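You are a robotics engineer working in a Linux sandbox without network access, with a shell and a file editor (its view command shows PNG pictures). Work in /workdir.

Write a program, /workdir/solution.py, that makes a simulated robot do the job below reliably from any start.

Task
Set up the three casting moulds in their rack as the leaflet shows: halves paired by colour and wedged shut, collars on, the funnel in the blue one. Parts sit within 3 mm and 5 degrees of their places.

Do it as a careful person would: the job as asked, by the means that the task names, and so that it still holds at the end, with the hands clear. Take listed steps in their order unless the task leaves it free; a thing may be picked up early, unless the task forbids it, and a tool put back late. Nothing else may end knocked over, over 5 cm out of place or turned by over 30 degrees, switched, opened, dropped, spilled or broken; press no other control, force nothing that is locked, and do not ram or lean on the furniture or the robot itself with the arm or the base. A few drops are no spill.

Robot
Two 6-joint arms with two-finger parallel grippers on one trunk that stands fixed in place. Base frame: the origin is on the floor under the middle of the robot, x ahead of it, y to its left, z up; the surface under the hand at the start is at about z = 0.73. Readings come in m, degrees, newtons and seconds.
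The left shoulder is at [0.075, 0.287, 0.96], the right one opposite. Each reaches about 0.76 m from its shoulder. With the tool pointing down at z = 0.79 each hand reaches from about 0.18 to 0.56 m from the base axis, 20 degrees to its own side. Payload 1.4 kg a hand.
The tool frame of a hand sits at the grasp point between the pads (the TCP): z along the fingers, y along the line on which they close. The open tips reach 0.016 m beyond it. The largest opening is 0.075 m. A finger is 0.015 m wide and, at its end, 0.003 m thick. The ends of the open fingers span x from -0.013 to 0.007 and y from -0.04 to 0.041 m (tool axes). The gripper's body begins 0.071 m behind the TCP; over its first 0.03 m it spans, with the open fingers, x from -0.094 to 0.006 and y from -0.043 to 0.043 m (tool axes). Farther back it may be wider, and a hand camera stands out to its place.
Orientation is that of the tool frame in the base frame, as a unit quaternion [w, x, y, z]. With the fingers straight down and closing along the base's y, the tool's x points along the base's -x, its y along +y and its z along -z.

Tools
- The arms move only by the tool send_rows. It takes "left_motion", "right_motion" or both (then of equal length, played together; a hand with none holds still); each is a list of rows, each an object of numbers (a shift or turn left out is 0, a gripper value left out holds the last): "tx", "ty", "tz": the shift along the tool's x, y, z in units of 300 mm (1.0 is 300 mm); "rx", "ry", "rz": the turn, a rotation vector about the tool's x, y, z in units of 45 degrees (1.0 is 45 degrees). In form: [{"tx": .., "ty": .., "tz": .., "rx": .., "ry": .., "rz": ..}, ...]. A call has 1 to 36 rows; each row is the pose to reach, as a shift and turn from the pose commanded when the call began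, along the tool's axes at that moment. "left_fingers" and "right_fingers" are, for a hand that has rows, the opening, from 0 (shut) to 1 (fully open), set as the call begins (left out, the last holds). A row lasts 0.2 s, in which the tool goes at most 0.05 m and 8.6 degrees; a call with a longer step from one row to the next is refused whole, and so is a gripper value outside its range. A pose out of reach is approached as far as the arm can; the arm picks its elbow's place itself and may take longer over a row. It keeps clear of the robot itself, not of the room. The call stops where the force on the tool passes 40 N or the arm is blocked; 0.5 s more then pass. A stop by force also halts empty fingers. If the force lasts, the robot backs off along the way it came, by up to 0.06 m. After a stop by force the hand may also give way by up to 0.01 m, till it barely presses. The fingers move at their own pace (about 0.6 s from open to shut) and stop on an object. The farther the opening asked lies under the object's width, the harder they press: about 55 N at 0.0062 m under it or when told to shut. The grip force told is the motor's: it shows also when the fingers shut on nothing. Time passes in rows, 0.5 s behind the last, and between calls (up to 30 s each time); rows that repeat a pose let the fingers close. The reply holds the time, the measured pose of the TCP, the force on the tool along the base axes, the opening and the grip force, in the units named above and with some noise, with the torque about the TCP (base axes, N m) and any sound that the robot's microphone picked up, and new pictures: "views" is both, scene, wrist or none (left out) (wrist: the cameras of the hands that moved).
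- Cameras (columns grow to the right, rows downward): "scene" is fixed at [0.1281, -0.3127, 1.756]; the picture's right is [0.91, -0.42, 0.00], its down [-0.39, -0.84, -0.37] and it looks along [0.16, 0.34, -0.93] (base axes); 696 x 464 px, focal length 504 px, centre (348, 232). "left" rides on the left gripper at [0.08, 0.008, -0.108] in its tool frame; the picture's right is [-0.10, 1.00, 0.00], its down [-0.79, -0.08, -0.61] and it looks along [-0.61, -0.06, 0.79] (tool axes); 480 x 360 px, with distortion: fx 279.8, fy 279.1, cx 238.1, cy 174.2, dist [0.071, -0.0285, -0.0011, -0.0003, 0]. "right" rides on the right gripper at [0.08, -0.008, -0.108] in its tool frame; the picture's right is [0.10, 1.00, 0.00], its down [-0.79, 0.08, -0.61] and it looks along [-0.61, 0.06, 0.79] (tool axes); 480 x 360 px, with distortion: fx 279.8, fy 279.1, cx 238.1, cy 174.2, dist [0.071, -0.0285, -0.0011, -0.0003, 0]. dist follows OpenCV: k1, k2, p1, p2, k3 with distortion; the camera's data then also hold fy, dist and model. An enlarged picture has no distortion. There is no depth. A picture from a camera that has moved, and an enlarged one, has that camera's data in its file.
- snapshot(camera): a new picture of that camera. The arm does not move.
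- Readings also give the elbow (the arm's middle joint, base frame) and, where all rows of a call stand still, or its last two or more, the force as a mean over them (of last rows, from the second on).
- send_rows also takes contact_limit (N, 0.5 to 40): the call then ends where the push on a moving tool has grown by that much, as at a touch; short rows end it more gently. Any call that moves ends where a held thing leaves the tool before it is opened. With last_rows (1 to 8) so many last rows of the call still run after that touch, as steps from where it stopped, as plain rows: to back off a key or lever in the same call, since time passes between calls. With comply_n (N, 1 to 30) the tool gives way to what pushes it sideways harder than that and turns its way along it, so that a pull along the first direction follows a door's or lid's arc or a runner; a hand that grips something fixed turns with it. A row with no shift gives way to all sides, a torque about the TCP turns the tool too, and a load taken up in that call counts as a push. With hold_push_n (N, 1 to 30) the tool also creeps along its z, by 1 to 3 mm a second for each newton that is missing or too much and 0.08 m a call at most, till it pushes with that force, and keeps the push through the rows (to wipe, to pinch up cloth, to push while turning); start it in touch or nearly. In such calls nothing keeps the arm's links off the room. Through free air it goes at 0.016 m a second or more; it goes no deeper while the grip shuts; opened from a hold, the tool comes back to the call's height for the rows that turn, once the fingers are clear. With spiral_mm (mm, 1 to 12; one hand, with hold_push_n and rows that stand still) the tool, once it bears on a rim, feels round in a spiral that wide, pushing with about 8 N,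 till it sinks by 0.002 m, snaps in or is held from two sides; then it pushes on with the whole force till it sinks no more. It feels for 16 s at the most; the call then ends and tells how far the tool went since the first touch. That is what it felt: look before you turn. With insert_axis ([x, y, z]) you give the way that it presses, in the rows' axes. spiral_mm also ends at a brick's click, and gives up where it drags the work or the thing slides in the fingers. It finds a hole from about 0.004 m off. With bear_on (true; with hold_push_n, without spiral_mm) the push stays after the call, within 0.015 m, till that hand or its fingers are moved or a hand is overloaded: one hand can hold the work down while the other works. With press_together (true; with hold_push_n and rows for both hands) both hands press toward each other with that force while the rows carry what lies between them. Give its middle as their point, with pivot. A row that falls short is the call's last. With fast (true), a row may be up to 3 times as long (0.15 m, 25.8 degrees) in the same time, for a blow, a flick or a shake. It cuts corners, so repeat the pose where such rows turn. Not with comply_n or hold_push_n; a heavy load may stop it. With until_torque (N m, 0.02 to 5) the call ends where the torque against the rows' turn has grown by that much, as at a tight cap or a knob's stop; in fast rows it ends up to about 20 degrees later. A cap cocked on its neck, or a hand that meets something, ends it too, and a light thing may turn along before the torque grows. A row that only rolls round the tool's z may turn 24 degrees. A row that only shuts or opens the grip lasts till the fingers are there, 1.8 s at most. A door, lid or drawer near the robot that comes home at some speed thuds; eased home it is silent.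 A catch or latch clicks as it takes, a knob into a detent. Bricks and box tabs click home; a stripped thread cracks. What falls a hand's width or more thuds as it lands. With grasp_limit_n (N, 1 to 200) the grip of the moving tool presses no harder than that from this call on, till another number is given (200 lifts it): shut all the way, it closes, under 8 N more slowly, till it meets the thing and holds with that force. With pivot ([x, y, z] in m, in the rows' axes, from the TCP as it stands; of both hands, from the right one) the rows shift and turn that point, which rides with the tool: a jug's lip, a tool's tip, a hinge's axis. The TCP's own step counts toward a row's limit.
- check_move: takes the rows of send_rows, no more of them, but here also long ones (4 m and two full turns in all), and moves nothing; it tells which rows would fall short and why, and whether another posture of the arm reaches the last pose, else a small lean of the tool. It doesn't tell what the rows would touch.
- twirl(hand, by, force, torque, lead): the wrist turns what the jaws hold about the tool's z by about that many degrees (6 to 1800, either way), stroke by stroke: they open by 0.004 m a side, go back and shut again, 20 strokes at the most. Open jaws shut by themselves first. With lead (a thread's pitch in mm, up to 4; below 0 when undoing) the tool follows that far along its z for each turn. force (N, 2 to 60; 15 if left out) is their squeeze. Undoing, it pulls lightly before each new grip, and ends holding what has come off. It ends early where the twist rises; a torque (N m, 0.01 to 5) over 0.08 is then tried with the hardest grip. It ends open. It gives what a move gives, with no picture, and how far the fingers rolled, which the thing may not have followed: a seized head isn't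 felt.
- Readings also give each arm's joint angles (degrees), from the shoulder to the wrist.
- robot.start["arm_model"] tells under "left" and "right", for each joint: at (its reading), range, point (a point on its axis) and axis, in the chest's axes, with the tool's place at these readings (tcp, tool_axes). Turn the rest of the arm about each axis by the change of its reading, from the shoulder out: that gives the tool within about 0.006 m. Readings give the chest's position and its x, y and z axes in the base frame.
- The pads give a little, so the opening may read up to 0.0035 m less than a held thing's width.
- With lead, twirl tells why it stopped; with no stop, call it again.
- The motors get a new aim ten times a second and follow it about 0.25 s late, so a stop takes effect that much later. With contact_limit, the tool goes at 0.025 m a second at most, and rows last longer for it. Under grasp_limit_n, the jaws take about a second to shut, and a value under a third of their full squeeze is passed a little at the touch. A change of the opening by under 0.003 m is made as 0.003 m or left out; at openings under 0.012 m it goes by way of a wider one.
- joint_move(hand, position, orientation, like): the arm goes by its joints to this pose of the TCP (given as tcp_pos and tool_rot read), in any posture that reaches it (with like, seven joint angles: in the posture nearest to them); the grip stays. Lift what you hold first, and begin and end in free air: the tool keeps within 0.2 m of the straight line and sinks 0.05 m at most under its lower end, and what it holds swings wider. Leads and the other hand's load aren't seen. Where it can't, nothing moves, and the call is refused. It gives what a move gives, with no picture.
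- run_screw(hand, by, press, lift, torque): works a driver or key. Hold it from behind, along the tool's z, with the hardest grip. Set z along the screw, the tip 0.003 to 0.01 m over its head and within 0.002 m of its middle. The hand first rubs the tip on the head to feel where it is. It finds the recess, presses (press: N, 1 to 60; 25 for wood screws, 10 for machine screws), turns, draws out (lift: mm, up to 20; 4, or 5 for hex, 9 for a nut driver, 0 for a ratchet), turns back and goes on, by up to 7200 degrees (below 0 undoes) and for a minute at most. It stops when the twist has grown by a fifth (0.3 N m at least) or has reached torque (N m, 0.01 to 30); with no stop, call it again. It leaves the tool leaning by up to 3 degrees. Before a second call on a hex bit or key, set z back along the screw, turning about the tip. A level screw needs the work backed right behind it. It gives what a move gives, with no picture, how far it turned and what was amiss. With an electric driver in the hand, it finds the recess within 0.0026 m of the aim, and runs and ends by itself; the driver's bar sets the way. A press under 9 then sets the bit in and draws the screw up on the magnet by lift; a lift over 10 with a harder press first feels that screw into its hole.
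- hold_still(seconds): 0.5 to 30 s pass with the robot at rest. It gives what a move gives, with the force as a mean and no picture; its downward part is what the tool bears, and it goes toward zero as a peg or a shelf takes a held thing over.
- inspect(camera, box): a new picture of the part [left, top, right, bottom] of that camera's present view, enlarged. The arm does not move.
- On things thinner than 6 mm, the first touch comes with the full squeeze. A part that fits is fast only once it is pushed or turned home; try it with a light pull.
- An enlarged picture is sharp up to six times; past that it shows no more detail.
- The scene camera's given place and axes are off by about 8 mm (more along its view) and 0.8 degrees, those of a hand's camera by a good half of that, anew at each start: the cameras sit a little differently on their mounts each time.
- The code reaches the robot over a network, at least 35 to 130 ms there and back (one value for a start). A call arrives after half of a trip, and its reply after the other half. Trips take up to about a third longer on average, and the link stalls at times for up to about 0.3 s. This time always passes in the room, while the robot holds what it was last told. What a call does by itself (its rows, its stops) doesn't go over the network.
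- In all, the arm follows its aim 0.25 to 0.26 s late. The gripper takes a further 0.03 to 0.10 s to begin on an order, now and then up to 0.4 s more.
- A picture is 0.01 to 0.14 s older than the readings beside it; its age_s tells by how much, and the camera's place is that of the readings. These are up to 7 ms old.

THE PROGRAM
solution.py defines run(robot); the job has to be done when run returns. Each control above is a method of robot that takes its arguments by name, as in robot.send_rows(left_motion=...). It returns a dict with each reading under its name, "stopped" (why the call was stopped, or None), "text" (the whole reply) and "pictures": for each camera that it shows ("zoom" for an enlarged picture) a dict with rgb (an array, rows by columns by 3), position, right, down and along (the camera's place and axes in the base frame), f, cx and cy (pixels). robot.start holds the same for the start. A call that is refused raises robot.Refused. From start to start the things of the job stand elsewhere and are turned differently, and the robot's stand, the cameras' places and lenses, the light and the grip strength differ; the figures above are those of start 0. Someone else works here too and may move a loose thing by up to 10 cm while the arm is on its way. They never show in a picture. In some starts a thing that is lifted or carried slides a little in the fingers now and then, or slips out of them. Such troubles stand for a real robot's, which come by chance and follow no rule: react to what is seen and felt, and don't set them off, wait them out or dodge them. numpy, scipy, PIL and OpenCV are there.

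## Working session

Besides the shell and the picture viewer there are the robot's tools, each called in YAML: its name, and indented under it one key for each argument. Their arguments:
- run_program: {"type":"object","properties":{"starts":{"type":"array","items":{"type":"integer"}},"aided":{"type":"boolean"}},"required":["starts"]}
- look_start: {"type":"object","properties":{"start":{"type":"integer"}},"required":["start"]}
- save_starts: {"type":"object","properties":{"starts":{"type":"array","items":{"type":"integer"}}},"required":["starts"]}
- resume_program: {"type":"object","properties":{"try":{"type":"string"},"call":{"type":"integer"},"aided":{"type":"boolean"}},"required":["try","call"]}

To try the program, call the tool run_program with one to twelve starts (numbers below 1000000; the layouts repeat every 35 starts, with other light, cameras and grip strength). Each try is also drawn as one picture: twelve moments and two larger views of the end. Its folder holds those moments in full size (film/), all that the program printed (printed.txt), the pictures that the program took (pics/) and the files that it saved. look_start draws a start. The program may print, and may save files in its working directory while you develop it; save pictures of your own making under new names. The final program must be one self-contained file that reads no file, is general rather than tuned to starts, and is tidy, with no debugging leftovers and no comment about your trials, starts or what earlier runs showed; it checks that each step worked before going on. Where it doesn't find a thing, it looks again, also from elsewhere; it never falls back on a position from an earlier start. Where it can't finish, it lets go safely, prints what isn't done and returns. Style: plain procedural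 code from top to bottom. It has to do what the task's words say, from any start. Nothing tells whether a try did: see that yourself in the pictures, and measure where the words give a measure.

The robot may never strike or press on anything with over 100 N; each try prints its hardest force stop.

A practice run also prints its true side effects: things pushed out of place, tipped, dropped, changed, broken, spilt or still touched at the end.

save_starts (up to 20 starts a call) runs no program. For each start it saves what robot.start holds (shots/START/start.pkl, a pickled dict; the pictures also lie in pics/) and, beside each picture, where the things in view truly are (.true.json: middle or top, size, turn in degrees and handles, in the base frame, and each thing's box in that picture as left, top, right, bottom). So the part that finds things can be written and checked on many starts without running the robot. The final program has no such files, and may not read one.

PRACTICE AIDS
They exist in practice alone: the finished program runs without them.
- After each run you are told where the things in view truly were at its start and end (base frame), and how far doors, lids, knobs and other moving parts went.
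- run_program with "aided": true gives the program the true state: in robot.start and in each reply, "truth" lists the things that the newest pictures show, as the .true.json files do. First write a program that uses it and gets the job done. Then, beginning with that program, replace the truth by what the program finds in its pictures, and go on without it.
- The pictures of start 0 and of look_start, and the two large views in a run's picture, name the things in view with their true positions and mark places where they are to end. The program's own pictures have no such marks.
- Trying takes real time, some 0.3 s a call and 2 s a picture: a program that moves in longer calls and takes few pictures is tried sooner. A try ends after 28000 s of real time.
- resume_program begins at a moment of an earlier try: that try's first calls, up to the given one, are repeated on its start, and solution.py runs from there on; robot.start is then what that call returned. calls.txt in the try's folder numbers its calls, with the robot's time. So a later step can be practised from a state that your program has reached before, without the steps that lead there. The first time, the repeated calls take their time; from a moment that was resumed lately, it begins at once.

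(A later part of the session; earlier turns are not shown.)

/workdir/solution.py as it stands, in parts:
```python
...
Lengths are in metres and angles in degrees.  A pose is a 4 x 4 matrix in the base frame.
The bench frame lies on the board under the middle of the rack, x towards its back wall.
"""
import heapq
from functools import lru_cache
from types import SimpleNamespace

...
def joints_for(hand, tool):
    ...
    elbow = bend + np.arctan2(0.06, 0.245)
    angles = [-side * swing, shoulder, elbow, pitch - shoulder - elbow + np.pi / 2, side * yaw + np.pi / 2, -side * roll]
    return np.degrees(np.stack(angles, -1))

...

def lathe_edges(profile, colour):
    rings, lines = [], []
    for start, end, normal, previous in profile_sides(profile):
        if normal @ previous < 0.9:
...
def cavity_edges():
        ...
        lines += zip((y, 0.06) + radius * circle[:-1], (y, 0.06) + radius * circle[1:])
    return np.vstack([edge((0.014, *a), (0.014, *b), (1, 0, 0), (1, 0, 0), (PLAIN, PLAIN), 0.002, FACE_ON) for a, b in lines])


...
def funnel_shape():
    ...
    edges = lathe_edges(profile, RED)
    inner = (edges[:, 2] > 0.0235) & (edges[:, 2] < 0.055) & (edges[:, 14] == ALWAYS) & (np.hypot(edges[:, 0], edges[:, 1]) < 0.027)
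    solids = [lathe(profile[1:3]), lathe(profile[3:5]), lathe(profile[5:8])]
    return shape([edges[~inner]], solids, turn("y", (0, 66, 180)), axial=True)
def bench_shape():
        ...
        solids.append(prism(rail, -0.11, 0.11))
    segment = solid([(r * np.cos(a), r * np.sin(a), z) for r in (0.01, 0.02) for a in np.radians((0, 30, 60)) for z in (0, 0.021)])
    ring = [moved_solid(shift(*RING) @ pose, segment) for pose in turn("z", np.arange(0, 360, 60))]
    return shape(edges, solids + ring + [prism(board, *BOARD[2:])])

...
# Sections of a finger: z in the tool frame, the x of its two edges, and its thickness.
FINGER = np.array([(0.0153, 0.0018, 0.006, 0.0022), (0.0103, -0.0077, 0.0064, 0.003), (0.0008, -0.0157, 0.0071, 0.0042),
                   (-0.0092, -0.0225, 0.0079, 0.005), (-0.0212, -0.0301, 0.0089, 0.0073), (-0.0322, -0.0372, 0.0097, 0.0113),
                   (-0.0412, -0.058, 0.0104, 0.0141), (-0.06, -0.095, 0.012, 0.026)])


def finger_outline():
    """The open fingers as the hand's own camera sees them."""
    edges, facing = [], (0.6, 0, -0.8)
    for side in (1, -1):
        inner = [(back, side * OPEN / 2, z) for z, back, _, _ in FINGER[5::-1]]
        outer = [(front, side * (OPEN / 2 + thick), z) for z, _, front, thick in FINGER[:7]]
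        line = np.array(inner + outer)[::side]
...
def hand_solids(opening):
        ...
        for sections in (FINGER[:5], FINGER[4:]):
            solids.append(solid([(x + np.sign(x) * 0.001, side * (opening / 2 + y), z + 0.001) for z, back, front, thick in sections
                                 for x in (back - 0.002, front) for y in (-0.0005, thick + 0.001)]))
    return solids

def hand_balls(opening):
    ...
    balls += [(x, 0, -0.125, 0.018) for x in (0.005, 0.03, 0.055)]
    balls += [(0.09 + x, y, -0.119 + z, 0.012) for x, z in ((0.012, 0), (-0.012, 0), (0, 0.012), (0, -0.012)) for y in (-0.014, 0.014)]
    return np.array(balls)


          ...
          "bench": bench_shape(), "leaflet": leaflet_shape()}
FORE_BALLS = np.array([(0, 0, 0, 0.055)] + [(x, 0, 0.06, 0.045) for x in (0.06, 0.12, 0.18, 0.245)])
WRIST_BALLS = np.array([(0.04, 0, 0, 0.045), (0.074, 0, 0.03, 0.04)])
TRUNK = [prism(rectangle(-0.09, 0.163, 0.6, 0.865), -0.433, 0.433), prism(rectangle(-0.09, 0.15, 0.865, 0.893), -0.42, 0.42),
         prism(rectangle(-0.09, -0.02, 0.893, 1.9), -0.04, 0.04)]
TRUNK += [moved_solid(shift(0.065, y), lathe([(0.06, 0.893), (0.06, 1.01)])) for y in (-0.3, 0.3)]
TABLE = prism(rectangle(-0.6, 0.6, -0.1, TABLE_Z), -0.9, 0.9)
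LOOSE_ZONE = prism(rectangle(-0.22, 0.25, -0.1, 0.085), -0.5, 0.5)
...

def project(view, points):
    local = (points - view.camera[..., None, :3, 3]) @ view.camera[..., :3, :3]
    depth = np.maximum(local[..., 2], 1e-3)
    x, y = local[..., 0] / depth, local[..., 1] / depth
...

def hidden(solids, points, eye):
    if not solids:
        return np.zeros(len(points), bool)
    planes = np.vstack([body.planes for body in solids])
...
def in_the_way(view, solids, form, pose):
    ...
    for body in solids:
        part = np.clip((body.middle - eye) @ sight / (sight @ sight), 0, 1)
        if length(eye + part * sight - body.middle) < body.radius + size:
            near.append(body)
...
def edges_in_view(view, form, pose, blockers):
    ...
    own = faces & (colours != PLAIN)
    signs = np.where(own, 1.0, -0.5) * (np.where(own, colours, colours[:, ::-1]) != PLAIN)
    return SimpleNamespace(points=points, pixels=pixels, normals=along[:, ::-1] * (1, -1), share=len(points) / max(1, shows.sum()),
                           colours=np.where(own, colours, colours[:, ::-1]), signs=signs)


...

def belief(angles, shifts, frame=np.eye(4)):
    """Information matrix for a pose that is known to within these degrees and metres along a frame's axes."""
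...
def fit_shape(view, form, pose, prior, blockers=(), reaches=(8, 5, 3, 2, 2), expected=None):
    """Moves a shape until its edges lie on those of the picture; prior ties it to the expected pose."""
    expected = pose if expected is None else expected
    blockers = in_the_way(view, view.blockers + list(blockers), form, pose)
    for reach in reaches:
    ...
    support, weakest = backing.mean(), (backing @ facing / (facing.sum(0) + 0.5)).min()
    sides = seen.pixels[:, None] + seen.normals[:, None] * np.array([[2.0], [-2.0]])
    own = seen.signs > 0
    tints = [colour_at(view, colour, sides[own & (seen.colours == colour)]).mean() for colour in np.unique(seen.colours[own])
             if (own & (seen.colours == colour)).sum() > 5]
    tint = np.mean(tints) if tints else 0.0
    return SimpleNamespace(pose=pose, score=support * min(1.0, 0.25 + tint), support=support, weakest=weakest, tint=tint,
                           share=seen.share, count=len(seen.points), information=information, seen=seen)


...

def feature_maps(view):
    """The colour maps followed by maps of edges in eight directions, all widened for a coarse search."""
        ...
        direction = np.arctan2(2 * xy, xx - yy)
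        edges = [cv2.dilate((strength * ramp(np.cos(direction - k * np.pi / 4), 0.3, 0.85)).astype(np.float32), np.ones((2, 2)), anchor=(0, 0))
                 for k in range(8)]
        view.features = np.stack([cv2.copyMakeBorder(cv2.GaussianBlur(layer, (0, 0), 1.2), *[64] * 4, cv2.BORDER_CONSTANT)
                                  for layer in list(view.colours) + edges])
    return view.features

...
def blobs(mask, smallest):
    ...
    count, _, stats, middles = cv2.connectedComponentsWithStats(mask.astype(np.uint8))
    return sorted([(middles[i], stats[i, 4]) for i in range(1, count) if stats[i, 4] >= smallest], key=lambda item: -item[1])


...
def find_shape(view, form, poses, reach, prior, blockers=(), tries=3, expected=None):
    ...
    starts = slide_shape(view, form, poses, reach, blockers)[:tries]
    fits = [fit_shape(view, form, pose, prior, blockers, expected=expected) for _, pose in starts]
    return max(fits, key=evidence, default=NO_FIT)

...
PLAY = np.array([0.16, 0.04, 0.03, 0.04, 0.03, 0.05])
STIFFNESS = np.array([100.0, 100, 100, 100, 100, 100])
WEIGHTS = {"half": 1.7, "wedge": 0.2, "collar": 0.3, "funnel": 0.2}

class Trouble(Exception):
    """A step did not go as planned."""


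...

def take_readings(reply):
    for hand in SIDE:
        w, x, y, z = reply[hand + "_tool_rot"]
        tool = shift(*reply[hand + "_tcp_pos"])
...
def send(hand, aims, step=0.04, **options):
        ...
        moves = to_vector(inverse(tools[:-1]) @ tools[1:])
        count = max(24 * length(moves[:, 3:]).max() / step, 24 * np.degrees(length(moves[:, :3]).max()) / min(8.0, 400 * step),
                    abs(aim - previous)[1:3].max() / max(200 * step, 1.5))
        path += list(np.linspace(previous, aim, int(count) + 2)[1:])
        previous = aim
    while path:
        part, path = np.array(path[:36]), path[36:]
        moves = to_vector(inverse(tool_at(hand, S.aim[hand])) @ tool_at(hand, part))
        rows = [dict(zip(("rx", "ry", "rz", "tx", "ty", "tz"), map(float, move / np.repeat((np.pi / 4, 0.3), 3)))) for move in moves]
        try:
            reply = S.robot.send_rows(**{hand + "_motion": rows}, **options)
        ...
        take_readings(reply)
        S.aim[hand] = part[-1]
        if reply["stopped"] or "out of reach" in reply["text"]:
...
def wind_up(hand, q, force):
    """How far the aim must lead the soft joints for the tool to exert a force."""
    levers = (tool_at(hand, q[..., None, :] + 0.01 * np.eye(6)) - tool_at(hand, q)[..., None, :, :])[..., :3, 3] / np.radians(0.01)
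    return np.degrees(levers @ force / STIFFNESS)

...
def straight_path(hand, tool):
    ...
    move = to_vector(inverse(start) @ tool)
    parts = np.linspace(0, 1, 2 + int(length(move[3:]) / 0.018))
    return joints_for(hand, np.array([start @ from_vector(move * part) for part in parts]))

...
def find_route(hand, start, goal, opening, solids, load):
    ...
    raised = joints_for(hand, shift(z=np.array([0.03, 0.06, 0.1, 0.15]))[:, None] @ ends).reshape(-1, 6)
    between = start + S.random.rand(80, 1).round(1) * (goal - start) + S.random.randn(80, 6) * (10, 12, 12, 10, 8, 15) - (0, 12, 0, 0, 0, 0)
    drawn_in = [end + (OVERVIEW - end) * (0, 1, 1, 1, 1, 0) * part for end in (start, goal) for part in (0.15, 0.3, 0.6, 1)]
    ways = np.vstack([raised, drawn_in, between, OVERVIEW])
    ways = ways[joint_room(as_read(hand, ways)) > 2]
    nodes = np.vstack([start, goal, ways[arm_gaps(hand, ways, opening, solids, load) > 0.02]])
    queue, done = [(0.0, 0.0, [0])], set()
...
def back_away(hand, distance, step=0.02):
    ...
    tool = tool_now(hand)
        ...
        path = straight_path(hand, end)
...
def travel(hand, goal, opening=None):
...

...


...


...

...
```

```bash
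cd /workdir && cat > tmp/e5.py <<'E'
exec(open('tmp/ed.py').read())
# ---- 1
sub(1,'''    angles = [-side * swing, shoulder, elbow, pitch - shoulder - elbow + np.pi / 2, side * yaw + np.pi / 2, -side * roll]
''','''    nod = pitch - shoulder - elbow + np.pi / 2
    angles = [-side * swing, shoulder, elbow, nod, side * yaw + np.pi / 2, -side * roll]
''')
sub(1,'''The bench frame lies on the board under the middle of the rack, x towards its back wall.
"""''','''The bench frame lies on the board under the middle of the rack, x towards its back wall.

Every thing is found by fitting the edges of its shape to the pictures of the hand cameras.
The rack, seen again and again, also calibrates the arms.  All that is known is kept in S.
"""''')
# ---- 2
sub(2,'''    return np.vstack([edge((0.014, *a), (0.014, *b), (1, 0, 0), (1, 0, 0), (PLAIN, PLAIN), 0.002, FACE_ON) for a, b in lines])
''','''    face = (1, 0, 0)
    return np.vstack([edge((0.014, *a), (0.014, *b), face, face, (PLAIN, PLAIN), 0.002, FACE_ON) for a, b in lines])
''')
sub(2,'''    inner = (edges[:, 2] > 0.0235) & (edges[:, 2] < 0.055) & (edges[:, 14] == ALWAYS) & (np.hypot(edges[:, 0], edges[:, 1]) < 0.027)
''','''    radius, z = np.hypot(edges[:, 0], edges[:, 1]), edges[:, 2]
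    inner = (z > 0.0235) & (z < 0.055) & (radius < 0.027) & (edges[:, 14] == ALWAYS)
''')
sub(2,'''    segment = solid([(r * np.cos(a), r * np.sin(a), z) for r in (0.01, 0.02) for a in np.radians((0, 30, 60)) for z in (0, 0.021)])
''','''    segment = solid([(r * np.cos(a), r * np.sin(a), z)
                     for r in (0.01, 0.02) for a in np.radians((0, 30, 60)) for z in (0, 0.021)])
''')
sub(2,'''FINGER = np.array([(0.0153, 0.0018, 0.006, 0.0022), (0.0103, -0.0077, 0.0064, 0.003), (0.0008, -0.0157, 0.0071, 0.0042),
                   (-0.0092, -0.0225, 0.0079, 0.005), (-0.0212, -0.0301, 0.0089, 0.0073), (-0.0322, -0.0372, 0.0097, 0.0113),
                   (-0.0412, -0.058, 0.0104, 0.0141), (-0.06, -0.095, 0.012, 0.026)])
''','''FINGER = np.array([
    (0.0153, 0.0018, 0.006, 0.0022),
    (0.0103, -0.0077, 0.0064, 0.003),
    (0.0008, -0.0157, 0.0071, 0.0042),
    (-0.0092, -0.0225, 0.0079, 0.005),
    (-0.0212, -0.0301, 0.0089, 0.0073),
    (-0.0322, -0.0372, 0.0097, 0.0113),
    (-0.0412, -0.058, 0.0104, 0.0141),
    (-0.06, -0.095, 0.012, 0.026),
])
''')
sub(2,'''            solids.append(solid([(x + np.sign(x) * 0.001, side * (opening / 2 + y), z + 0.001) for z, back, front, thick in sections
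''','''            solids.append(solid([(x + np.sign(x) * 0.001, side * (opening / 2 + y), z + 0.001)
                                 for z, back, front, thick in sections
''')
sub(2,'''    balls += [(0.09 + x, y, -0.119 + z, 0.012) for x, z in ((0.012, 0), (-0.012, 0), (0, 0.012), (0, -0.012)) for y in (-0.014, 0.014)]
''','''    balls += [(0.09 + x, y, -0.119 + z, 0.012)
              for x, z in ((0.012, 0), (-0.012, 0), (0, 0.012), (0, -0.012)) for y in (-0.014, 0.014)]
''')
sub(2,'''TRUNK = [prism(rectangle(-0.09, 0.163, 0.6, 0.865), -0.433, 0.433), prism(rectangle(-0.09, 0.15, 0.865, 0.893), -0.42, 0.42),
''','''TRUNK = [prism(rectangle(-0.09, 0.163, 0.6, 0.865), -0.433, 0.433),
         prism(rectangle(-0.09, 0.15, 0.865, 0.893), -0.42, 0.42),
''')
sub(2,'''def lathe_edges(profile, colour):
''','''def lathe_edges(profile, colour):
    """The rims and the outline of a profile that is spun about z."""
''')
sub(2,'''TABLE = prism(''','''
# Round the bench: the table, the room that parts not yet found may take up, and that of the leaflet.
TABLE = prism(''')
sub(2,"FORE_BALLS = np","\n# The robot itself: the forearm and the wrist in their own frames, the trunk in the base frame.\nFORE_BALLS = np")
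# ---- 3
sub(3,'''def project(view, points):
''','''def project(view, points):
    """The pixels of points, and their depths."""
''')
sub(3,'''def hidden(solids, points, eye):
''','''def hidden(solids, points, eye):
    """For each point, whether one of the solids lies between it and the eye."""
''')
sub(3,'''    return SimpleNamespace(points=points, pixels=pixels, normals=along[:, ::-1] * (1, -1), share=len(points) / max(1, shows.sum()),
                           colours=np.where(own, colours, colours[:, ::-1]), signs=signs)
''','''    return SimpleNamespace(points=points, pixels=pixels, normals=along[:, ::-1] * (1, -1), colours=colours, signs=signs,
                           share=len(points) / max(1, shows.sum()))
''')
sub(3,'''    signs = np.where(own, 1.0, -0.5) * (np.where(own, colours, colours[:, ::-1]) != PLAIN)
''','''    colours = np.where(own, colours, colours[:, ::-1])
    signs = np.where(own, 1.0, -0.5) * (colours != PLAIN)
''')
sub(3,'''    """Moves a shape until its edges lie on those of the picture; prior ties it to the expected pose."""
''','''    """Moves a shape until its edges lie on those of the picture; prior ties it to the expected pose.
    support is the share of its edges that the picture backs, weakest the least such share in any direction."""
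''')
sub(3,'''    sides = seen.pixels[:, None] + seen.normals[:, None] * np.array([[2.0], [-2.0]])
    own = seen.signs > 0
    tints = [colour_at(view, colour, sides[own & (seen.colours == colour)]).mean() for colour in np.unique(seen.colours[own])
             if (own & (seen.colours == colour)).sum() > 5]
    tint = np.mean(tints) if tints else 0.0
    return SimpleNamespace(pose=pose, score=support * min(1.0, 0.25 + tint), support=support, weakest=weakest, tint=tint,
                           share=seen.share, count=len(seen.points), information=information, seen=seen)
''','''    tint = tint_of(view, seen)
    return SimpleNamespace(pose=pose, score=support * min(1.0, 0.25 + tint), support=support, weakest=weakest,
                           tint=tint, share=seen.share, count=len(seen.points), information=information, seen=seen)
''')
sub(3,'''def belief(angles''','''def tint_of(view, seen):
    """How well the picture has the colours of a shape beside its edges."""
    sides = seen.pixels[:, None] + seen.normals[:, None] * np.array([[2.0], [-2.0]])
    groups = {colour: sides[(seen.signs > 0) & (seen.colours == colour)] for colour in np.unique(seen.colours)}
    tints = [colour_at(view, colour, pixels).mean() for colour, pixels in groups.items() if len(pixels) > 5]
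    return np.mean(tints) if tints else 0.0


def belief(angles''')
sub(3,'''        edges = [cv2.dilate((strength * ramp(np.cos(direction - k * np.pi / 4), 0.3, 0.85)).astype(np.float32), np.ones((2, 2)), anchor=(0, 0))
                 for k in range(8)]
        view.features = np.stack([cv2.copyMakeBorder(cv2.GaussianBlur(layer, (0, 0), 1.2), *[64] * 4, cv2.BORDER_CONSTANT)
                                  for layer in list(view.colours) + edges])
''','''        edges = [strength * ramp(np.cos(direction - k * np.pi / 4), 0.3, 0.85) for k in range(8)]
        edges = [cv2.dilate(layer.astype(np.float32), np.ones((2, 2)), anchor=(0, 0)) for layer in edges]
        layers = [cv2.GaussianBlur(layer, (0, 0), 1.2) for layer in list(view.colours) + edges]
        view.features = np.pad(np.stack(layers), ((0, 0), (64, 64), (64, 64)))
''')
sub(3,'''    return sorted([(middles[i], stats[i, 4]) for i in range(1, count) if stats[i, 4] >= smallest], key=lambda item: -item[1])
''','''    patches = [(middles[i], stats[i, 4]) for i in range(1, count) if stats[i, 4] >= smallest]
    return sorted(patches, key=lambda item: -item[1])
''')
# ---- 4
sub(4,'''def take_readings(reply):
''','''def take_readings(reply):
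    """Notes the joint angles, openings and forces of a reply; the read tool pose gives the angles more finely."""
''')
sub(4,'''        count = max(24 * length(moves[:, 3:]).max() / step, 24 * np.degrees(length(moves[:, :3]).max()) / min(8.0, 400 * step),
''','''        count = max(24 * length(moves[:, 3:]).max() / step,
                    24 * np.degrees(length(moves[:, :3]).max()) / min(8.0, 400 * step),
''')
sub(4,'''        rows = [dict(zip(("rx", "ry", "rz", "tx", "ty", "tz"), map(float, move / np.repeat((np.pi / 4, 0.3), 3)))) for move in moves]
''','''        rows = [dict(zip(ROW_KEYS, row)) for row in (moves / ROW_UNITS).tolist()]
''')
sub(4,'''

class Trouble''','''ROW_KEYS, ROW_UNITS = ("rx", "ry", "rz", "tx", "ty", "tz"), np.repeat((np.pi / 4, 0.3), 3)


class Trouble''')
sub(4,"STIFFNESS = np.array([100.0, 100, 100, 100, 100, 100])","STIFFNESS = 100.0")
sub(4,'''    levers = (tool_at(hand, q[..., None, :] + 0.01 * np.eye(6)) - tool_at(hand, q)[..., None, :, :])[..., :3, 3] / np.radians(0.01)
''','''    q = q[..., None, :]
    levers = (tool_at(hand, q + 0.01 * np.eye(6)) - tool_at(hand, q))[..., :3, 3] / np.radians(0.01)
''')
sub(4,'''    between = start + S.random.rand(80, 1).round(1) * (goal - start) + S.random.randn(80, 6) * (10, 12, 12, 10, 8, 15) - (0, 12, 0, 0, 0, 0)
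    drawn_in = [end + (OVERVIEW - end) * (0, 1, 1, 1, 1, 0) * part for end in (start, goal) for part in (0.15, 0.3, 0.6, 1)]
''','''    between = start + S.random.rand(80, 1).round(1) * (goal - start)
    between += S.random.randn(80, 6) * (10, 12, 12, 10, 8, 15) - (0, 12, 0, 0, 0, 0)
    drawn_in = [end + (OVERVIEW - end) * (0, 1, 1, 1, 1, 0) * share
                for end in (start, goal) for share in (0.15, 0.3, 0.6, 1)]
''')
sub(4,'''    for end in [way for part in (1, 0.5) for way in (tool @ shift(z=-distance * part), shift(z=distance * part) @ tool)]:
''','''    for end in [end for way in (distance, distance / 2) for end in (tool @ shift(z=-way), shift(z=way) @ tool)]:
''')
sub(4,"    for attempt in range(3):\n        start = joints_now(hand)","    for _ in range(3):\n        start = joints_now(hand)")
sub(4,'''    parts = np.linspace(0, 1, 2 + int(length(move[3:]) / 0.018))
    return joints_for(hand, np.array([start @ from_vector(move * part) for part in parts]))''','''    shares = np.linspace(0, 1, 2 + int(length(move[3:]) / 0.018))
    return joints_for(hand, np.array([start @ from_vector(move * share) for share in shares]))''')
sub(4,'''        part, path = np.array(path[:36]), path[36:]
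        moves = to_vector(inverse(tool_at(hand, S.aim[hand])) @ tool_at(hand, part))''','''        batch, path = np.array(path[:36]), path[36:]
        moves = to_vector(inverse(tool_at(hand, S.aim[hand])) @ tool_at(hand, batch))''')
sub(4,"S.aim[hand] = part[-1]","S.aim[hand] = batch[-1]")
sub(3,'''        part = np.clip((body.middle - eye) @ sight / (sight @ sight), 0, 1)
        if length(eye + part * sight''','''        share = np.clip((body.middle - eye) @ sight / (sight @ sight), 0, 1)
        if length(eye + share * sight''')
# ---- 5
sub(5,'''ARM_ERROR, CAMERA_ERROR = np.linalg.inv(belief([0.5] * 3, [0.002] * 3)), np.linalg.inv(belief([0.15] * 3, [0.0006] * 3))
''','''ARM_ERROR = np.linalg.inv(belief([0.5] * 3, [0.002] * 3))
CAMERA_ERROR = np.linalg.inv(belief([0.15] * 3, [0.0006] * 3))
''') if 0 else None
sub(5,"ARM_ERROR, CAMERA_ERROR = np.linalg.inv(belief([0.5] * 3, [0.002] * 3)), np","ARM_ERROR = np.linalg.inv(belief([0.5] * 3, [0.002] * 3))\nCAMERA_ERROR = np")
sub(5,'''    starts = slide_shape(view, fingers, shift(*np.outer(nominal[:3, 2], np.arange(-0.014, 0.015, 0.002))), 33, stride=2)
    fits = [fit_shape(view, fingers, pose, belief([0.4] * 3, [0.005] * 3), reaches=(12, 8, 5, 3, 2, 2), expected=np.eye(4))
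            for _, pose in starts[:6]]
''','''    depths, prior = shift(*np.outer(nominal[:3, 2], np.arange(-0.014, 0.015, 0.002))), belief([0.4] * 3, [0.005] * 3)
    fits = [fit_shape(view, fingers, pose, prior, reaches=(12, 8, 5, 3, 2, 2), expected=np.eye(4))
            for _, pose in slide_shape(view, fingers, depths, 33, stride=2)[:6]]
''')
sub(5,'''            q, seen, weights = (np.array([getattr(sighting, name) for sighting in own]) for name in ("q", "bench", "weight"))
''','''            q, seen, weights = map(np.array, zip(*[(sighting.q, sighting.bench, sighting.weight) for sighting in own]))
''')
sub(5,'''                                       bench=inverse(view.camera) @ fit.pose, weight=np.linalg.inv(np.linalg.cholesky(spread))))
''','''                                       bench=inverse(view.camera) @ fit.pose,
                                       weight=np.linalg.inv(np.linalg.cholesky(spread))))
''')
sub(5,'''            S.bench = SimpleNamespace(kind="bench", pose=shift(*fit.pose[:2, 3], S.table - TABLE_Z) @ turn("z", heading(fit.pose)))
''','''            level = shift(*fit.pose[:2, 3], SURFACE - TABLE_Z) @ turn("z", heading(fit.pose))
            S.bench = SimpleNamespace(kind="bench", pose=level)
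''')
sub(5,"    level = S.table + 0.012\n","    level = SURFACE - TABLE_Z\n")
sub(5,"S.table","SURFACE",0)
sub(5,"ARM_BELIEF = belief(","SURFACE = 0.73\nARM_BELIEF = belief(")
sub(7," table=0.73,","")
sub(5,'''    ledges += [(MOULD_Z, (FRONT_X, BACK_X, y - 0.029, y + 0.029)) for colour, y in SLOTS.items() if step_of("back half", colour).part]
    spots = [place_of(inverse(S.bench.pose), point_on_level(view, pixel, S.bench.pose[2, 3] + level + 0.015)) for level, _ in ledges]
    return [(level, box) for (level, box), spot in zip(ledges, spots) if (abs(spot[:2] - np.mean([box[::2], box[1::2]], 0))
                                                                           < np.subtract(box[1::2], box[::2]) / 2 + 0.02).all()]
''','''    ledges += [(MOULD_Z, (FRONT_X, BACK_X, y - 0.029, y + 0.029))
               for colour, y in SLOTS.items() if step_of("back half", colour).part]
    found = []
    for level, (x0, x1, y0, y1) in ledges:
        x, y, _ = place_of(inverse(S.bench.pose), point_on_level(view, pixel, S.bench.pose[2, 3] + level + 0.015))
        if x0 - 0.02 < x < x1 + 0.02 and y0 - 0.02 < y < y1 + 0.02:
            found.append((level, (x0, x1, y0, y1)))
    return found
''')
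sub(5,'''    level = max([fit_shape(view, form, resting(view, form, pose, grounds), LEVEL, blockers) for pose in starts], key=evidence, default=NO_FIT)
    if 0.3 < level.score < 0.72:
        leaning = max([fit_shape(view, form, pose, LEANING, blockers, (10, 8, 5, 5, 3, 2, 2)) for pose in starts], key=evidence)
''','''    level = best_of(fit_shape(view, form, resting(view, form, pose, grounds), LEVEL, blockers) for pose in starts)
    if 0.3 < level.score < 0.72:
        leaning = best_of(fit_shape(view, form, pose, LEANING, blockers, (10, 8, 5, 5, 3, 2, 2)) for pose in starts)
''')
sub(3,'''def feature_maps(view):''','''def best_of(fits):
    return max(fits, key=evidence, default=NO_FIT)


def feature_maps(view):''')
sub(3,'''    fits = [fit_shape(view, form, pose, prior, blockers, expected=expected) for _, pose in starts]
    return max(fits, key=evidence, default=NO_FIT)''','''    return best_of(fit_shape(view, form, pose, prior, blockers, expected=expected) for _, pose in starts)''')
sub(5,"        fit = max([fit_shape(view, form, start, ARM_BELIEF, blockers, expected=pose) for start in starts], key=evidence)","        fit = best_of(fit_shape(view, form, start, ARM_BELIEF, blockers, expected=pose) for start in starts)")
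sub(5,'''    fits = [fit_shape(view, form, resting(view, form, pose), LEVEL, blockers, (12, 8, 5, 3, 2))
            for _, pose in slide_shape(view, form, np.array(poses), 21, blockers)[:6]]
    fit = max(fits, key=evidence, default=NO_FIT)
''','''    fit = best_of(fit_shape(view, form, resting(view, form, pose), LEVEL, blockers, (12, 8, 5, 3, 2))
                  for _, pose in slide_shape(view, form, np.array(poses), 21, blockers)[:6])
''')
sub(5,'''    return [(view.colours[STRIPE] > 0.6, ["half"]), (view.colours[RED] > 0.6, ["funnel", "wedge"]),
            (view.colours[BROWN] > 0.6, ["wedge"]), ((view.colours[WHITE] > 0.5) & (palest > 1.22 * ground + 8), ["collar", "half"])]
''','''    return [(view.colours[STRIPE] > 0.6, ["half"]),
            (view.colours[RED] > 0.6, ["funnel", "wedge"]),
            (view.colours[BROWN] > 0.6, ["wedge"]),
            ((view.colours[WHITE] > 0.5) & (palest > 1.22 * ground + 8), ["collar", "half"])]
''')
sub(5,'''    merits = np.array([0.0 if can_rest(kind, fit.pose @ twin) or not can_rest(kind, fit.pose) else -99 for twin in SHAPES[kind].twins])
''','''    possible = [can_rest(kind, fit.pose @ twin) or not can_rest(kind, fit.pose) for twin in SHAPES[kind].twins]
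''')
sub(5,'''    return SimpleNamespace(kind=kind, pose=fit.pose, spread=spread, merits=merits, eyes=[], votes=dict.fromkeys(SLOTS, 0.0),
                           step=None, checks=0)
''','''    return SimpleNamespace(kind=kind, pose=fit.pose, spread=spread, merits=np.where(possible, 0.0, -99.0), eyes=[],
                           votes=dict.fromkeys(SLOTS, 0.0), step=None, checks=0)
''')
sub(5,'''    alike = known.kind == rival.kind and any(length(change[:3]) < 0.1 and length(change[3:]) < 0.005 for change in changes)
    return not known.misses and (alike or evidence(known.fit) + 6 > evidence(fit))
''','''    alike = any(length(change[:3]) < 0.1 and length(change[3:]) < 0.005 for change in changes)
    return not known.misses and (alike and known.kind == rival.kind or evidence(known.fit) + 6 > evidence(fit))
''')
fn(5,'find_new_parts','''
def explained(view, shaky):
    """The mask of the pixels that the robot, the rack's labels and the well-known things account for."""
    label = rectangle(-0.056, -0.04, 0.031, 0.062)
    labels = [moved_solid(S.bench.pose, prism(label, y - 0.025, y + 0.025)) for y in SLOTS.values()]
    matched = [SimpleNamespace(kind=part.kind, pose=part.fit.pose)
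               for part in S.parts if part.seen_in == view.number and part.fit.score > 0.7]
    return outline_mask(view, view.blockers + surroundings(S.bench, *shaky) + solids_of(matched) + labels, 3)


def may_be_part(view, pixel, area):
    """Whether a patch lies near enough on the table and has a likely size."""
    spot = point_on_level(view, pixel, S.bench.pose[2, 3] + 0.03)
    x, y, _ = place_of(inverse(S.bench.pose), spot)
    distance = length(spot - view.camera[:3, 3])
    on_table = -0.3 < x < (0.32 if S.leaflet else BOARD[1]) and abs(y) < 0.56
    return on_table and distance < 0.65 and 0.006 < np.sqrt(area) * distance / view.focal[0] < 0.12


def find_new_parts(view):
    """Explains the coloured patches that no known part accounts for well."""
    shaky = [part for part in S.parts if (not is_sure(part) if part.step else
                                          part.misses or part.seen_in == view.number and part.fit.score < 0.58)]
    known = explained(view, shaky)
    for mask, kinds in clues(view):
        for pixel, area in blobs(cv2.erode((mask & ~known).astype(np.uint8), np.ones((2, 2))), 12)[:10]:
            if known[int(pixel[1]), int(pixel[0])] or not may_be_part(view, pixel, area):
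                continue
            solids = surroundings(*shaky)
            choices = [GROUNDS] + [[ledge] for ledge in ledges_at(view, pixel) if S.upset]
            found = [search_part(view, kind, pixel, solids, grounds) for kind in kinds for grounds in choices]
            fit, prior, kind = max(found, key=lambda item: evidence(item[0]))
            if not is_clear_fit(fit) or (prior is not LEVEL and fit.score < 0.62):
                continue
            part = new_part(kind, fit, prior)
            rivals = [other for other in shaky if overlaps(part, solids_of([other]))]
            if overlaps(part, solids) or any(holds_its_own(other, part, fit) for other in rivals):
                continue
            note_sighting(view, part, fit)
            forget(*rivals)
            S.parts.append(part)
            known |= outline_mask(view, solids_of([part]), 3)
''')
sub(5,'''    extra = [shift(*directions[:, 2] * np.sqrt(sizes[2]) * side) @ expected for side in (-1, 1, 2) if sizes[2] > 0.006 ** 2]
    starts = [expected] + [pose for _, pose in slide_shape(view, form, np.array([expected] + extra), reach, blockers, 2)]
    return max([fit_shape(view, form, pose, prior, blockers, (6, 4, 3, 2, 2), expected) for pose in starts], key=evidence)
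''','''    sides = (0, -1, 1, 2) if sizes[2] > 0.006 ** 2 else (0,)
    poses = shift(*np.outer(directions[:, 2] * np.sqrt(sizes[2]), sides)) @ expected
    starts = [expected] + [pose for _, pose in slide_shape(view, form, poses, reach, blockers, 2)]
    return best_of(fit_shape(view, form, pose, prior, blockers, (6, 4, 3, 2, 2), expected) for pose in starts)
''')
sub(5,'''    seen = edges_in_view(view, form, drift @ part.pose, in_the_way(view, view.blockers + surroundings(part), form, part.pose))
    if len(seen.points) < 20 or seen.share < (0.2 if part.step else 0.45) or length(middle_of(part) - view.camera[:3, 3]) > 0.6:
''','''    blockers = in_the_way(view, view.blockers + surroundings(part), form, part.pose)
    seen, distance = edges_in_view(view, form, drift @ part.pose, blockers), length(middle_of(part) - view.camera[:3, 3])
    if len(seen.points) < 20 or seen.share < (0.2 if part.step else 0.45) or distance > 0.6:
''')
sub(5,'''    seen, distance = edges_in_view(view, form, drift @ part.pose, blockers), length(middle_of(part) - view.camera[:3, 3])
''','''    seen = edges_in_view(view, form, drift @ part.pose, blockers)
    distance = length(middle_of(part) - view.camera[:3, 3])
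''')
fn(5,'look_at','''
def viewpoints(hand, points, weights, distances, count=500):
    """Random postures, clear of everything, in which a hand's camera points at one of these weighted points."""
    draw = S.random.uniform
    targets = points[S.random.choice(len(points), count, p=weights / weights.sum())]
    yaws, pitches, rolls = draw(-150, 150, count), draw(-55, 25, count) * draw(0, 1, count), draw(-20, 20, count)
    tools = turn("z", yaws) @ turn("y", pitches) @ turn("x", rolls) @ DOWN
    cameras = tools @ S.mount[hand]
    sights = cameras[:, :3, :3] @ unit(np.array([0, -0.33, 1]))
    tools[:, :3, 3] = targets - sights * draw(*distances, (count, 1)) - cameras[:, :3, 3]
    q = joints_for(hand, tools)
    q = q[(joint_room(as_read(hand, q)) > 6) & (sights[:, 2] < -0.45) & (abs(on_bench(tools)[:, 1, 3]) < 0.45)]
    return q[arm_gaps(hand, q, OPEN, obstacles() + [moved_solid(S.bench.pose, LOOSE_ZONE)]) > 0.025] if len(q) else q


def look_at(points, weights, hands=tuple(SIDE), distances=(0.24, 0.45), solids=None):
    """Looks from the posture that shows the most of these weighted points; tells how well each showed."""
    options, solids = [], TRUNK + surroundings() if solids is None else solids
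    for hand in hands:
        for posture in viewpoints(hand, points, weights, distances)[:40]:
            shown = would_show(hand, tool_at(hand, posture), points, solids)
            options.append((shown @ weights / (200 + joint_distance(posture, joints_now(hand))), hand, posture, shown))
    for _, hand, posture, shown in sorted(options, key=lambda option: -option[0])[:3]:
        try:
            travel(hand, posture, OPEN)
        except Trouble as trouble:
            print(trouble)
            continue
        look(hand)
        return shown
    return np.zeros(len(points))
''')
# ---- 6
sub(6,'''ANY_LEAN = (turn("z", np.arange(0, 360, 15))[:, None, None] @ turn("x", (-15, 0, 15))[:, None] @ TIPS_DOWN).reshape(-1, 4, 4)
''','''ANY_LEAN = np.concatenate([turn("z", yaw) @ turn("x", roll) @ TIPS_DOWN
                           for yaw in range(0, 360, 15) for roll in (-15, 0, 15)])
''')
sub(6,'''                end_on = ramp(abs(sights[:, 0] + 0.08 * sights[:, 2]), 0.35, 0.2) * (abs(sights[:, 2]) > 0.9) * (kind == "wedge")
                tools, widths, costs = tools + list(free), widths + [width] * len(free), costs + list(cost + 2 * end_on)
''','''                end_on = ramp(abs(sights[:, 0] + 0.08 * sights[:, 2]), 0.35, 0.2) * (abs(sights[:, 2]) > 0.9)
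                tools += list(free)
                widths += [width] * len(free)
                costs += list(cost + 2 * end_on * (kind == "wedge"))
''')
sub(6,'''        (ACROSS, 0.058, [(0, 0, 0.066, 0), (-0.005, 0, 0.07, 0.1), (0, 0, 0.045, 0.3), (-0.01, 0, 0.081, 1.5), (0.01, 0, 0.081, 1.5)]),
        (THROUGH, 0.028, [(0, side * y, z, cost) for side in (-1, 1) for y, z, cost in
                          ((0.021, 0.07, 2), (0.021, 0.045, 2), (0.023, 0.08, 2.5), (0.023, 0.08, 2.5), (0.027, 0.08, 8), (0.027, 0.08, 8))])]),
''','''        (ACROSS, 0.058, [(0, 0, 0.066, 0), (-0.005, 0, 0.07, 0.1), (0, 0, 0.045, 0.3),
                         (-0.01, 0, 0.081, 1.5), (0.01, 0, 0.081, 1.5)]),
        (THROUGH, 0.028, [(0, side * y, z, cost) for side in (-1, 1) for y, z, cost in
                          [(0.021, 0.07, 2), (0.021, 0.045, 2)] + 2 * [(0.023, 0.08, 2.5)] + 2 * [(0.027, 0.08, 8)]])]),
''')
sub(6,'''    their costs.  A wedge that the camera sees end-on could swing unnoticed, so that costs more."""''',
'''    their costs; every other place gets the leans in between.  A wedge that the camera sees end-on could swing
    unnoticed, so that costs more."""''')
sub(6,'''        for lift, back, play in ((0, 0, 1), (0, SHORT_RUN, 1), (SHORT_RUN, 0, 0), (0, 0, 0), (0, STANDOFF, 1), (STANDOFF, 0, 0)):
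''','''        for lift, back, play in stations:
''')
sub(6,'''    costs, deep = np.full(tools.shape[:2], np.inf), in_rack(poses[:, :3, 3])
''','''    costs, deep = np.full(tools.shape[:2], np.inf), in_rack(poses[:, :3, 3])
    stations = ((0, 0, 1), (0, SHORT_RUN, 1), (SHORT_RUN, 0, 0), (0, 0, 0), (0, STANDOFF, 1), (STANDOFF, 0, 0))
''')
sub(6,'''            cost, room, gap = cost + 0.7 * ~fine, np.where(fine, np.minimum(room, rooms), room), np.where(fine, np.minimum(gap, gaps), gap)
            chosen, cost, room, gap = chosen[:, keep], cost[keep], room[keep], gap[keep]
''','''            room, gap = np.where(fine, np.minimum(room, rooms), room), np.where(fine, np.minimum(gap, gaps), gap)
            chosen, cost, room, gap = chosen[:, keep], (cost + 0.7 * ~fine)[keep], room[keep], gap[keep]
''')
sub(6,'''    spots, chosen = np.array([(x, y, 0.02) for x in np.arange(-0.16, 0.09, 0.01) for y in np.arange(-0.37, 0.38, 0.01)]), []
    room = ball_gaps(transform(S.bench.pose, spots)[:, None], 0.0, things_on_board(part), 0.07) - 0.01 * abs(spots[:, 1])
''','''    spots = np.array([(x, y, 0.02) for x in np.arange(-0.16, 0.09, 0.01) for y in np.arange(-0.37, 0.38, 0.01)])
    room = ball_gaps(transform(S.bench.pose, spots)[:, None], 0.0, things_on_board(part), 0.07)
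    room, chosen = room - 0.01 * abs(spots[:, 1]), []
''')
fn(6,'waysides','''
def poses_on_board(part):
    """The ways to lay a part on the free spots of the board, in the bench frame."""
    form, poses = SHAPES[part.kind], []
    alike = [number for number, rest in enumerate(form.rests) if rest[2, :3] @ part.pose[2, :3] > 0.9]
    numbers = {"half": {0, *alike}, "wedge": {1, 2}, "collar": {0, 1, *alike}, "funnel": {1, 2}}[part.kind]
    for spot in free_spots(part):
        for rest in (form.rests[number] for number in sorted(numbers)):
            yaws = [0] if form.axial and abs(rest[2, 2]) > 0.99 else np.arange(0, 360, 30)
            poses += list(shift(*spot) @ turn("z", yaws) @ rest)
    return poses


def waysides(part):
    """Free places where a part can be put down, to be taken again in another way or by the other hand:
    on the board, in its holder or, for a wedge, on top of a mould."""
    others = [other for other in S.parts if other is not part]
    groups = [(poses_on_board(part), things_on_board(part))]
    if part.kind == "funnel":
        groups.append(([shift(*RING) @ shift(z=0.001)], solids_of(others)))
    if part.kind == "wedge":
        rails = [shift(HOLDER_X, y) @ turn("z", yaw) @ shift(0.0038) for y in (-0.075, 0, 0.075) for yaw in (0, 180)]
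        tops = [shift(JOINT_X, y, MOULD_Z) @ turn("z", yaw) @ shift(*rest[:2, 2] * 0.003) @ rest
                for colour, y in SLOTS.items() if step_of("front half", colour).done
                for yaw in range(0, 360, 15) for rest in SHAPES["wedge"].rests[1:3]]
        groups += [(rails, solids_of(others)), (tops, solids_of([other for other in others if other.kind != "half"]))]
    places = []
    for poses, solids in groups:
        poses = S.bench.pose @ np.reshape(poses, (-1, 4, 4))
        for pose, gap in zip(poses, ball_gaps(transform(poses, outer_points(part.kind)), 0.0, solids)):
            if gap > 0.01:
                cost = ramp(gap, 0.025, 0.01) + 0.5 * (pose[2, 2] < 0.99)
                places.append(SimpleNamespace(poses=same_poses(part.kind, pose), costs=cost))
    return places
''')
sub(6,'''    first, taken = np.concatenate([best_access(SimpleNamespace(tools=tools, widths=grasps.widths), [source], solids, least_gap)
                                   for tools in ways_in], 1)
''','''    entering = [SimpleNamespace(tools=tools, widths=grasps.widths) for tools in ways_in]
    first, taken = np.concatenate([best_access(way, [source], solids, least_gap) for way in entering], 1)
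''')
sub(6,'''    return SimpleNamespace(part=part, cost=(first + to_go)[i], hand=hand, number=i, grasp=grasps.tools[grasp], width=grasps.widths[grasp],
                           entry=ways_in[way_in[i], grasp], start=on_bench(source.poses[int(taken[way_in[i], i])]), end=on_bench(end),
                           final=via[i] < 0, legs=None)
''','''    start = source.poses[int(taken[way_in[i], i])]
    return SimpleNamespace(part=part, cost=(first + to_go)[i], hand=hand, number=i, grasp=grasps.tools[grasp],
                           width=grasps.widths[grasp], entry=ways_in[way_in[i], grasp], start=on_bench(start),
                           end=on_bench(end), final=via[i] < 0, legs=None)
''')
sub(6,'''        costs += 20 * ramp(np.array([length(place.poses[0, :3, 3] - middle_of(keep_free)) for place in places]), 0.28, 0.1)
''','''        distances = length(np.array([place.poses[0, :3, 3] for place in places]) - middle_of(keep_free))
        costs = costs + 20 * ramp(distances, 0.28, 0.1)
''')
sub(6,'''    options = []
    for hand in SIDE:
        q = joints_for(hand, shift(z=np.array([-0.004, 0.03, 0.06]))[:, None, None] @ shift(*np.transpose(spots))[:, None] @ leans)
''','''    options = []
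    tools = shift(z=np.array([-0.004, 0.03, 0.06]))[:, None, None] @ shift(*np.transpose(spots))[:, None] @ leans
    for hand in SIDE:
        q = joints_for(hand, tools)
''')
sub(6,'''        costs = ramp(room, 14, 2) + 3 * ramp(gaps, 0.006, 0) - 4 * leans[:, 2, 2] ** 2 + 0.002 * joint_distance(q[2, 0], joints_now(hand))
''','''        costs = ramp(room, 14, 2) + 3 * ramp(gaps, 0.006, 0) - 4 * leans[:, 2, 2] ** 2
        costs += 0.002 * joint_distance(q[2, 0], joints_now(hand))
''')
fn(6,'plan_slide','''
def free_shifts(wedge, ways):
    """For each of a grid of shifts round none, whether a lying wedge would be on the board and clear of things."""
    outline = [(-0.004, y, z) for y in np.linspace(-0.02, 0.02, 5) for z in np.linspace(0, 0.07, 8)]
    outline = transform(wedge.pose, outline)
    outline[:, 2] = middle_of(wedge)[2] + 0.004
    gaps = ball_gaps(outline + ways[:, None], 0.0, things_on_board(wedge))
    x, y, _ = transform(inverse(S.bench.pose), middle_of(wedge) + ways).T
    on_board = (x > BOARD[0] + 0.03) & (x < BOARD[1] - 0.03) & (abs(y) < BOARD[3] - 0.03)
    return on_board & (gaps > np.minimum(0.007, gaps[len(gaps) // 2] + 0.2 * length(ways)) - 0.002)


def plan_slide(wedge, least_rise):
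    """A way to slide a lying wedge to where there is room to take it, or None.  The fingertips push it, or draw it
    along two legs by its top; they hold the better there, the more the legs rise towards its thick end."""
    cells = np.indices((25, 25)).reshape(2, -1).T - 12
    ways, (_, sideways, uphill) = np.c_[cells * 0.01, np.zeros(len(cells))], wedge.pose[:3, :3].T
    free, drawn = free_shifts(wedge, ways), unit(ways) @ uphill > least_rise
    pushed = (unit(ways) @ uphill < -0.96) | (abs(unit(ways) @ sideways) > 0.96)
    ends = np.flatnonzero(free & (drawn | pushed) & (cells % 2 == 0).all(1) & (length(ways) > 0.025))
    if not len(ends):
        return None
    grasps, solids = GRASPS["wedge"], obstacles(wedge)
    places = [SimpleNamespace(poses=shift(*ways[[end]].T) @ wedge.pose, costs=0.0) for end in ends]
    costs = best_access(grasps, places, solids, 0.003)[0] + np.tile(grasps.costs, 2)
    costs = np.sort(costs, 1)[:, :6].clip(max=6).mean(1) + 8 * length(ways[ends])
    for end in ends[costs.argsort()][:min(16, (costs < 6).sum())]:
        shares = np.linspace(0, 1, 20)[:, None, None]
        passed = np.rint(np.concatenate([cells * shares, cells + (cells[end] - cells) * shares])).astype(int)
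        clear = free[(passed + 12) @ (25, 1)].all(0)
        legs = ways[[end]] + 0.7 * PUSH_GAP * unit(ways[end])
        push = pushed[end] and clear[end] and plan_push(wedge, legs[0], solids)
        if not push:
            clear &= drawn & (unit(ways[end] - ways) @ uphill > least_rise)
            legs = ways[[np.where(clear, length(ways) + length(ways[end] - ways), np.inf).argmin(), end]]
        touch = push or clear.any() and plan_touch(top_of(wedge) + np.vstack([np.zeros(3), legs]), solids)
        if touch:
            hand, lean = touch
            return SimpleNamespace(part=wedge, hand=hand, lean=lean, legs=legs, pushed=bool(push), way=ways[end])
    return None
''')
fn(6,'leaflet_steps','''
def leaflet_steps():
    """The steps in their order, each with the pose of its part in the bench frame."""
    rows = [("back half", "half", BACK_X - 0.014, FLOOR_Z, 180, SLOTS),
            ("front half", "half", FRONT_X + 0.014, FLOOR_Z, 0, SLOTS),
            ("wedge", "wedge", FRONT_X, FLOOR_Z + 0.003, 0, SLOTS),
            ("collar", "collar", JOINT_X, MOULD_Z - 0.008, 0, SLOTS),
            ("funnel", "funnel", JOINT_X, MOULD_Z - 0.002, 0, [BLUE])]
    return [SimpleNamespace(name=name, kind=kind, colour=colour, pose=shift(x, SLOTS[colour], z) @ turn("z", yaw),
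                            layer=layer, part=None, done=False, good=False, firm=False, presses=0, tries=0, redone=0)
            for layer, (name, kind, x, z, yaw, colours) in enumerate(rows) for colour in colours]
''')
sub(6,'''    return [part for part in loose if colour_of(part) == step.colour] + (unnamed if len(named) < 2 and len(unnamed) == 1 else [])
''','''    guessed = unnamed if len(named) < 2 and len(unnamed) == 1 else []
    return [part for part in loose if colour_of(part) == step.colour] + guessed
''')
sub(6,'''    room = transform(S.bench.pose @ shift(z=np.array([0.005, 0.03])) @ step.pose, outer_points(step.kind)).reshape(-1, 3)
''','''    way_in = S.bench.pose @ shift(z=np.array([0.005, 0.03])) @ step.pose
    room = transform(way_in, outer_points(step.kind)).reshape(-1, 3)
''')
sub(6,'''            costs += [min(plan_move(part, goal_of(step_of("front half", step.colour))).cost, 20) for part in parts[::-1]]
''','''            front = goal_of(step_of("front half", step.colour))
            costs += [min(plan_move(part, front).cost, 20) for part in parts[::-1]]
''')
sub(6,'''        for part in parts:
            lies = part.kind == "wedge" and abs(part.pose[2, 0]) > 0.97 and abs(on_bench(part.pose)[2, 3] - 0.004) < 0.009
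            if not tight and lies and step.tries < 7 and (plan := plan_slide(part, 0.4) or plan_slide(part, -0.1)):
                return plan
''','''        for part in filter(can_slide, parts if not tight and step.tries < 7 else []):
            if plan := plan_slide(part, 0.4) or plan_slide(part, -0.1):
                return plan
''')
sub(6,'''def choose_move(step):
    """The best move towards a step.  Of two halves, the one that suits the front better is kept for it."""''','''def can_slide(part):
    return part.kind == "wedge" and abs(part.pose[2, 0]) > 0.97 and abs(on_bench(part.pose)[2, 3] - 0.004) < 0.009


def choose_move(step):
    """The best move towards a step: carrying its part, else sliding it free, else clearing another one away.
    Of two halves, the one that suits the front better is kept for it."""''')
# ---- 7
sub(7,'''    return min(arm_gaps(move.hand, q, move.width + play, obstacles(move.part)) for play in (-0.002, opening_for(move.width) - move.width))
''','''    openings = (move.width - 0.002, opening_for(move.width))
    return min(arm_gaps(move.hand, q, opening, obstacles(move.part)) for opening in openings)
''')
sub(7,'''    angles, shifts = ((5, 1.5, 1.5), (0.0015, 0.003, 0.005)) if part.kind == "wedge" and part.step else ([2.5] * 3, [0.0025] * 3)
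''','''    in_slot = part.kind == "wedge" and part.step
    angles, shifts = ((5, 1.5, 1.5), (0.0015, 0.003, 0.005)) if in_slot else ([2.5] * 3, [0.0025] * 3)
''')
sub(7,'''LIMITS = {"back half": (0.004, 0.003, 0.004, 6), "front half": (0.004, 0.003, 0.004, 6), "loose wedge": (0.008, 0.0022, 0.04, 6),
          "wedge": (0.0035, 0.0027, 0.004, 4.5), "collar": (0.003, 0.003, 0.003, 4.5), "funnel": (0.0025, 0.0025, 0.0035, 4.5)}
''','''LIMITS = {
    "back half": (0.004, 0.003, 0.004, 6),
    "front half": (0.004, 0.003, 0.004, 6),
    "loose wedge": (0.008, 0.0022, 0.04, 6),
    "wedge": (0.0035, 0.0027, 0.004, 4.5),
    "collar": (0.003, 0.003, 0.003, 4.5),
    "funnel": (0.0025, 0.0025, 0.0035, 4.5),
}
''')
sub(7,'''    for step in S.steps:
        if step.part and not step.firm and min(length(tool_now(hand)[:3, 3] - middle_of(step.part)) for hand in SIDE) < reach:
''','''    hands = np.array([tool_now(hand)[:3, 3] for hand in SIDE])
    for step in S.steps:
        if step.part and not step.firm and length(hands - middle_of(step.part)).min() < reach:
''')
fn(7,'start_state','''
def start_state(robot):
    """Sets up what is known of the arms, of the things and of the job."""
    S.robot, S.random = robot, np.random.RandomState(0)
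    S.read, S.play, S.opening, S.force = {}, {}, {}, {}
    S.offset, S.trim = ({hand: np.zeros(6) for hand in SIDE} for _ in range(2))
    S.mount, S.mount_support = {hand: camera_mount(hand) for hand in SIDE}, dict.fromkeys(SIDE, 0.0)
    S.views, S.last_view, S.finger_mask, S.sightings = 0, {}, {}, []
    S.bench, S.leaflet, S.held, S.parts, S.upset = None, None, None, [], False
    S.interest, S.steps = np.where(ON_BOARD, 1.0, 0.3), leaflet_steps()
    S.penalties = {kind: np.zeros(2 * len(grasps.tools)) for kind, grasps in GRASPS.items()}
    take_readings(robot.start)
    S.aim, S.aim_known = dict(S.read), dict.fromkeys(SIDE, False)
''')
sub(7,'''    near = [other for other in S.parts if not other.step and any(length(middle_of(other) - middle_of(part)) < 0.08 for part in parts)]
''','''    near = [other for other in S.parts
            if not other.step and any(length(middle_of(other) - middle_of(part)) < 0.08 for part in parts)]
''')
sub(7,'''        angle, error = error_to(part, seat)
        _lowered(step, angle, *error)  # dbg
''','''        error = error_to(part, seat)[1]
        _lowered(step, error_to(part, seat)[0], *error)  # dbg
''')
sub(7,'''        for sink, push in ((0.001, 2), (-0.001, 4)):
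            x, _, z = error_to(part, seat)[1]
            glide(hand, along_bench(x, z + sink)''','''        for height, push in ((0.001, 2), (-0.001, 4)):
            x, _, z = error_to(part, seat)[1]
            glide(hand, along_bench(x, z + height)''')
sub(7,"def place(move, step):","def set_down(move, step):")
sub(7,"    place(SimpleNamespace(part=part","    set_down(SimpleNamespace(part=part")
sub(7,"        place(move, step if","        set_down(move, step if")
sub(7,'''def work_through_steps():
''','''def work_through_steps():
    """Works on the open steps in their order, and after a trouble gets ready for another go."""
''')
sub(7,'''def run(robot):
''','''def run(robot):
    """Finds everything, does the steps, checks once more what is not wedged fast, and takes the hands away."""
''')
E
python tmp/e5.py && ./build.sh && awk 'length>120 {print FILENAME":"FNR": "$0}' src/p*.py | grep -v "# dbg" | cut -c5-; wc -l solution.py; grep -n "S.table" dev/*.py | cut -c1-60
```

```text
2333 solution.py
dev/lib.py:45:    S.__dict__.clear();S.force={};S.read={};S.
```

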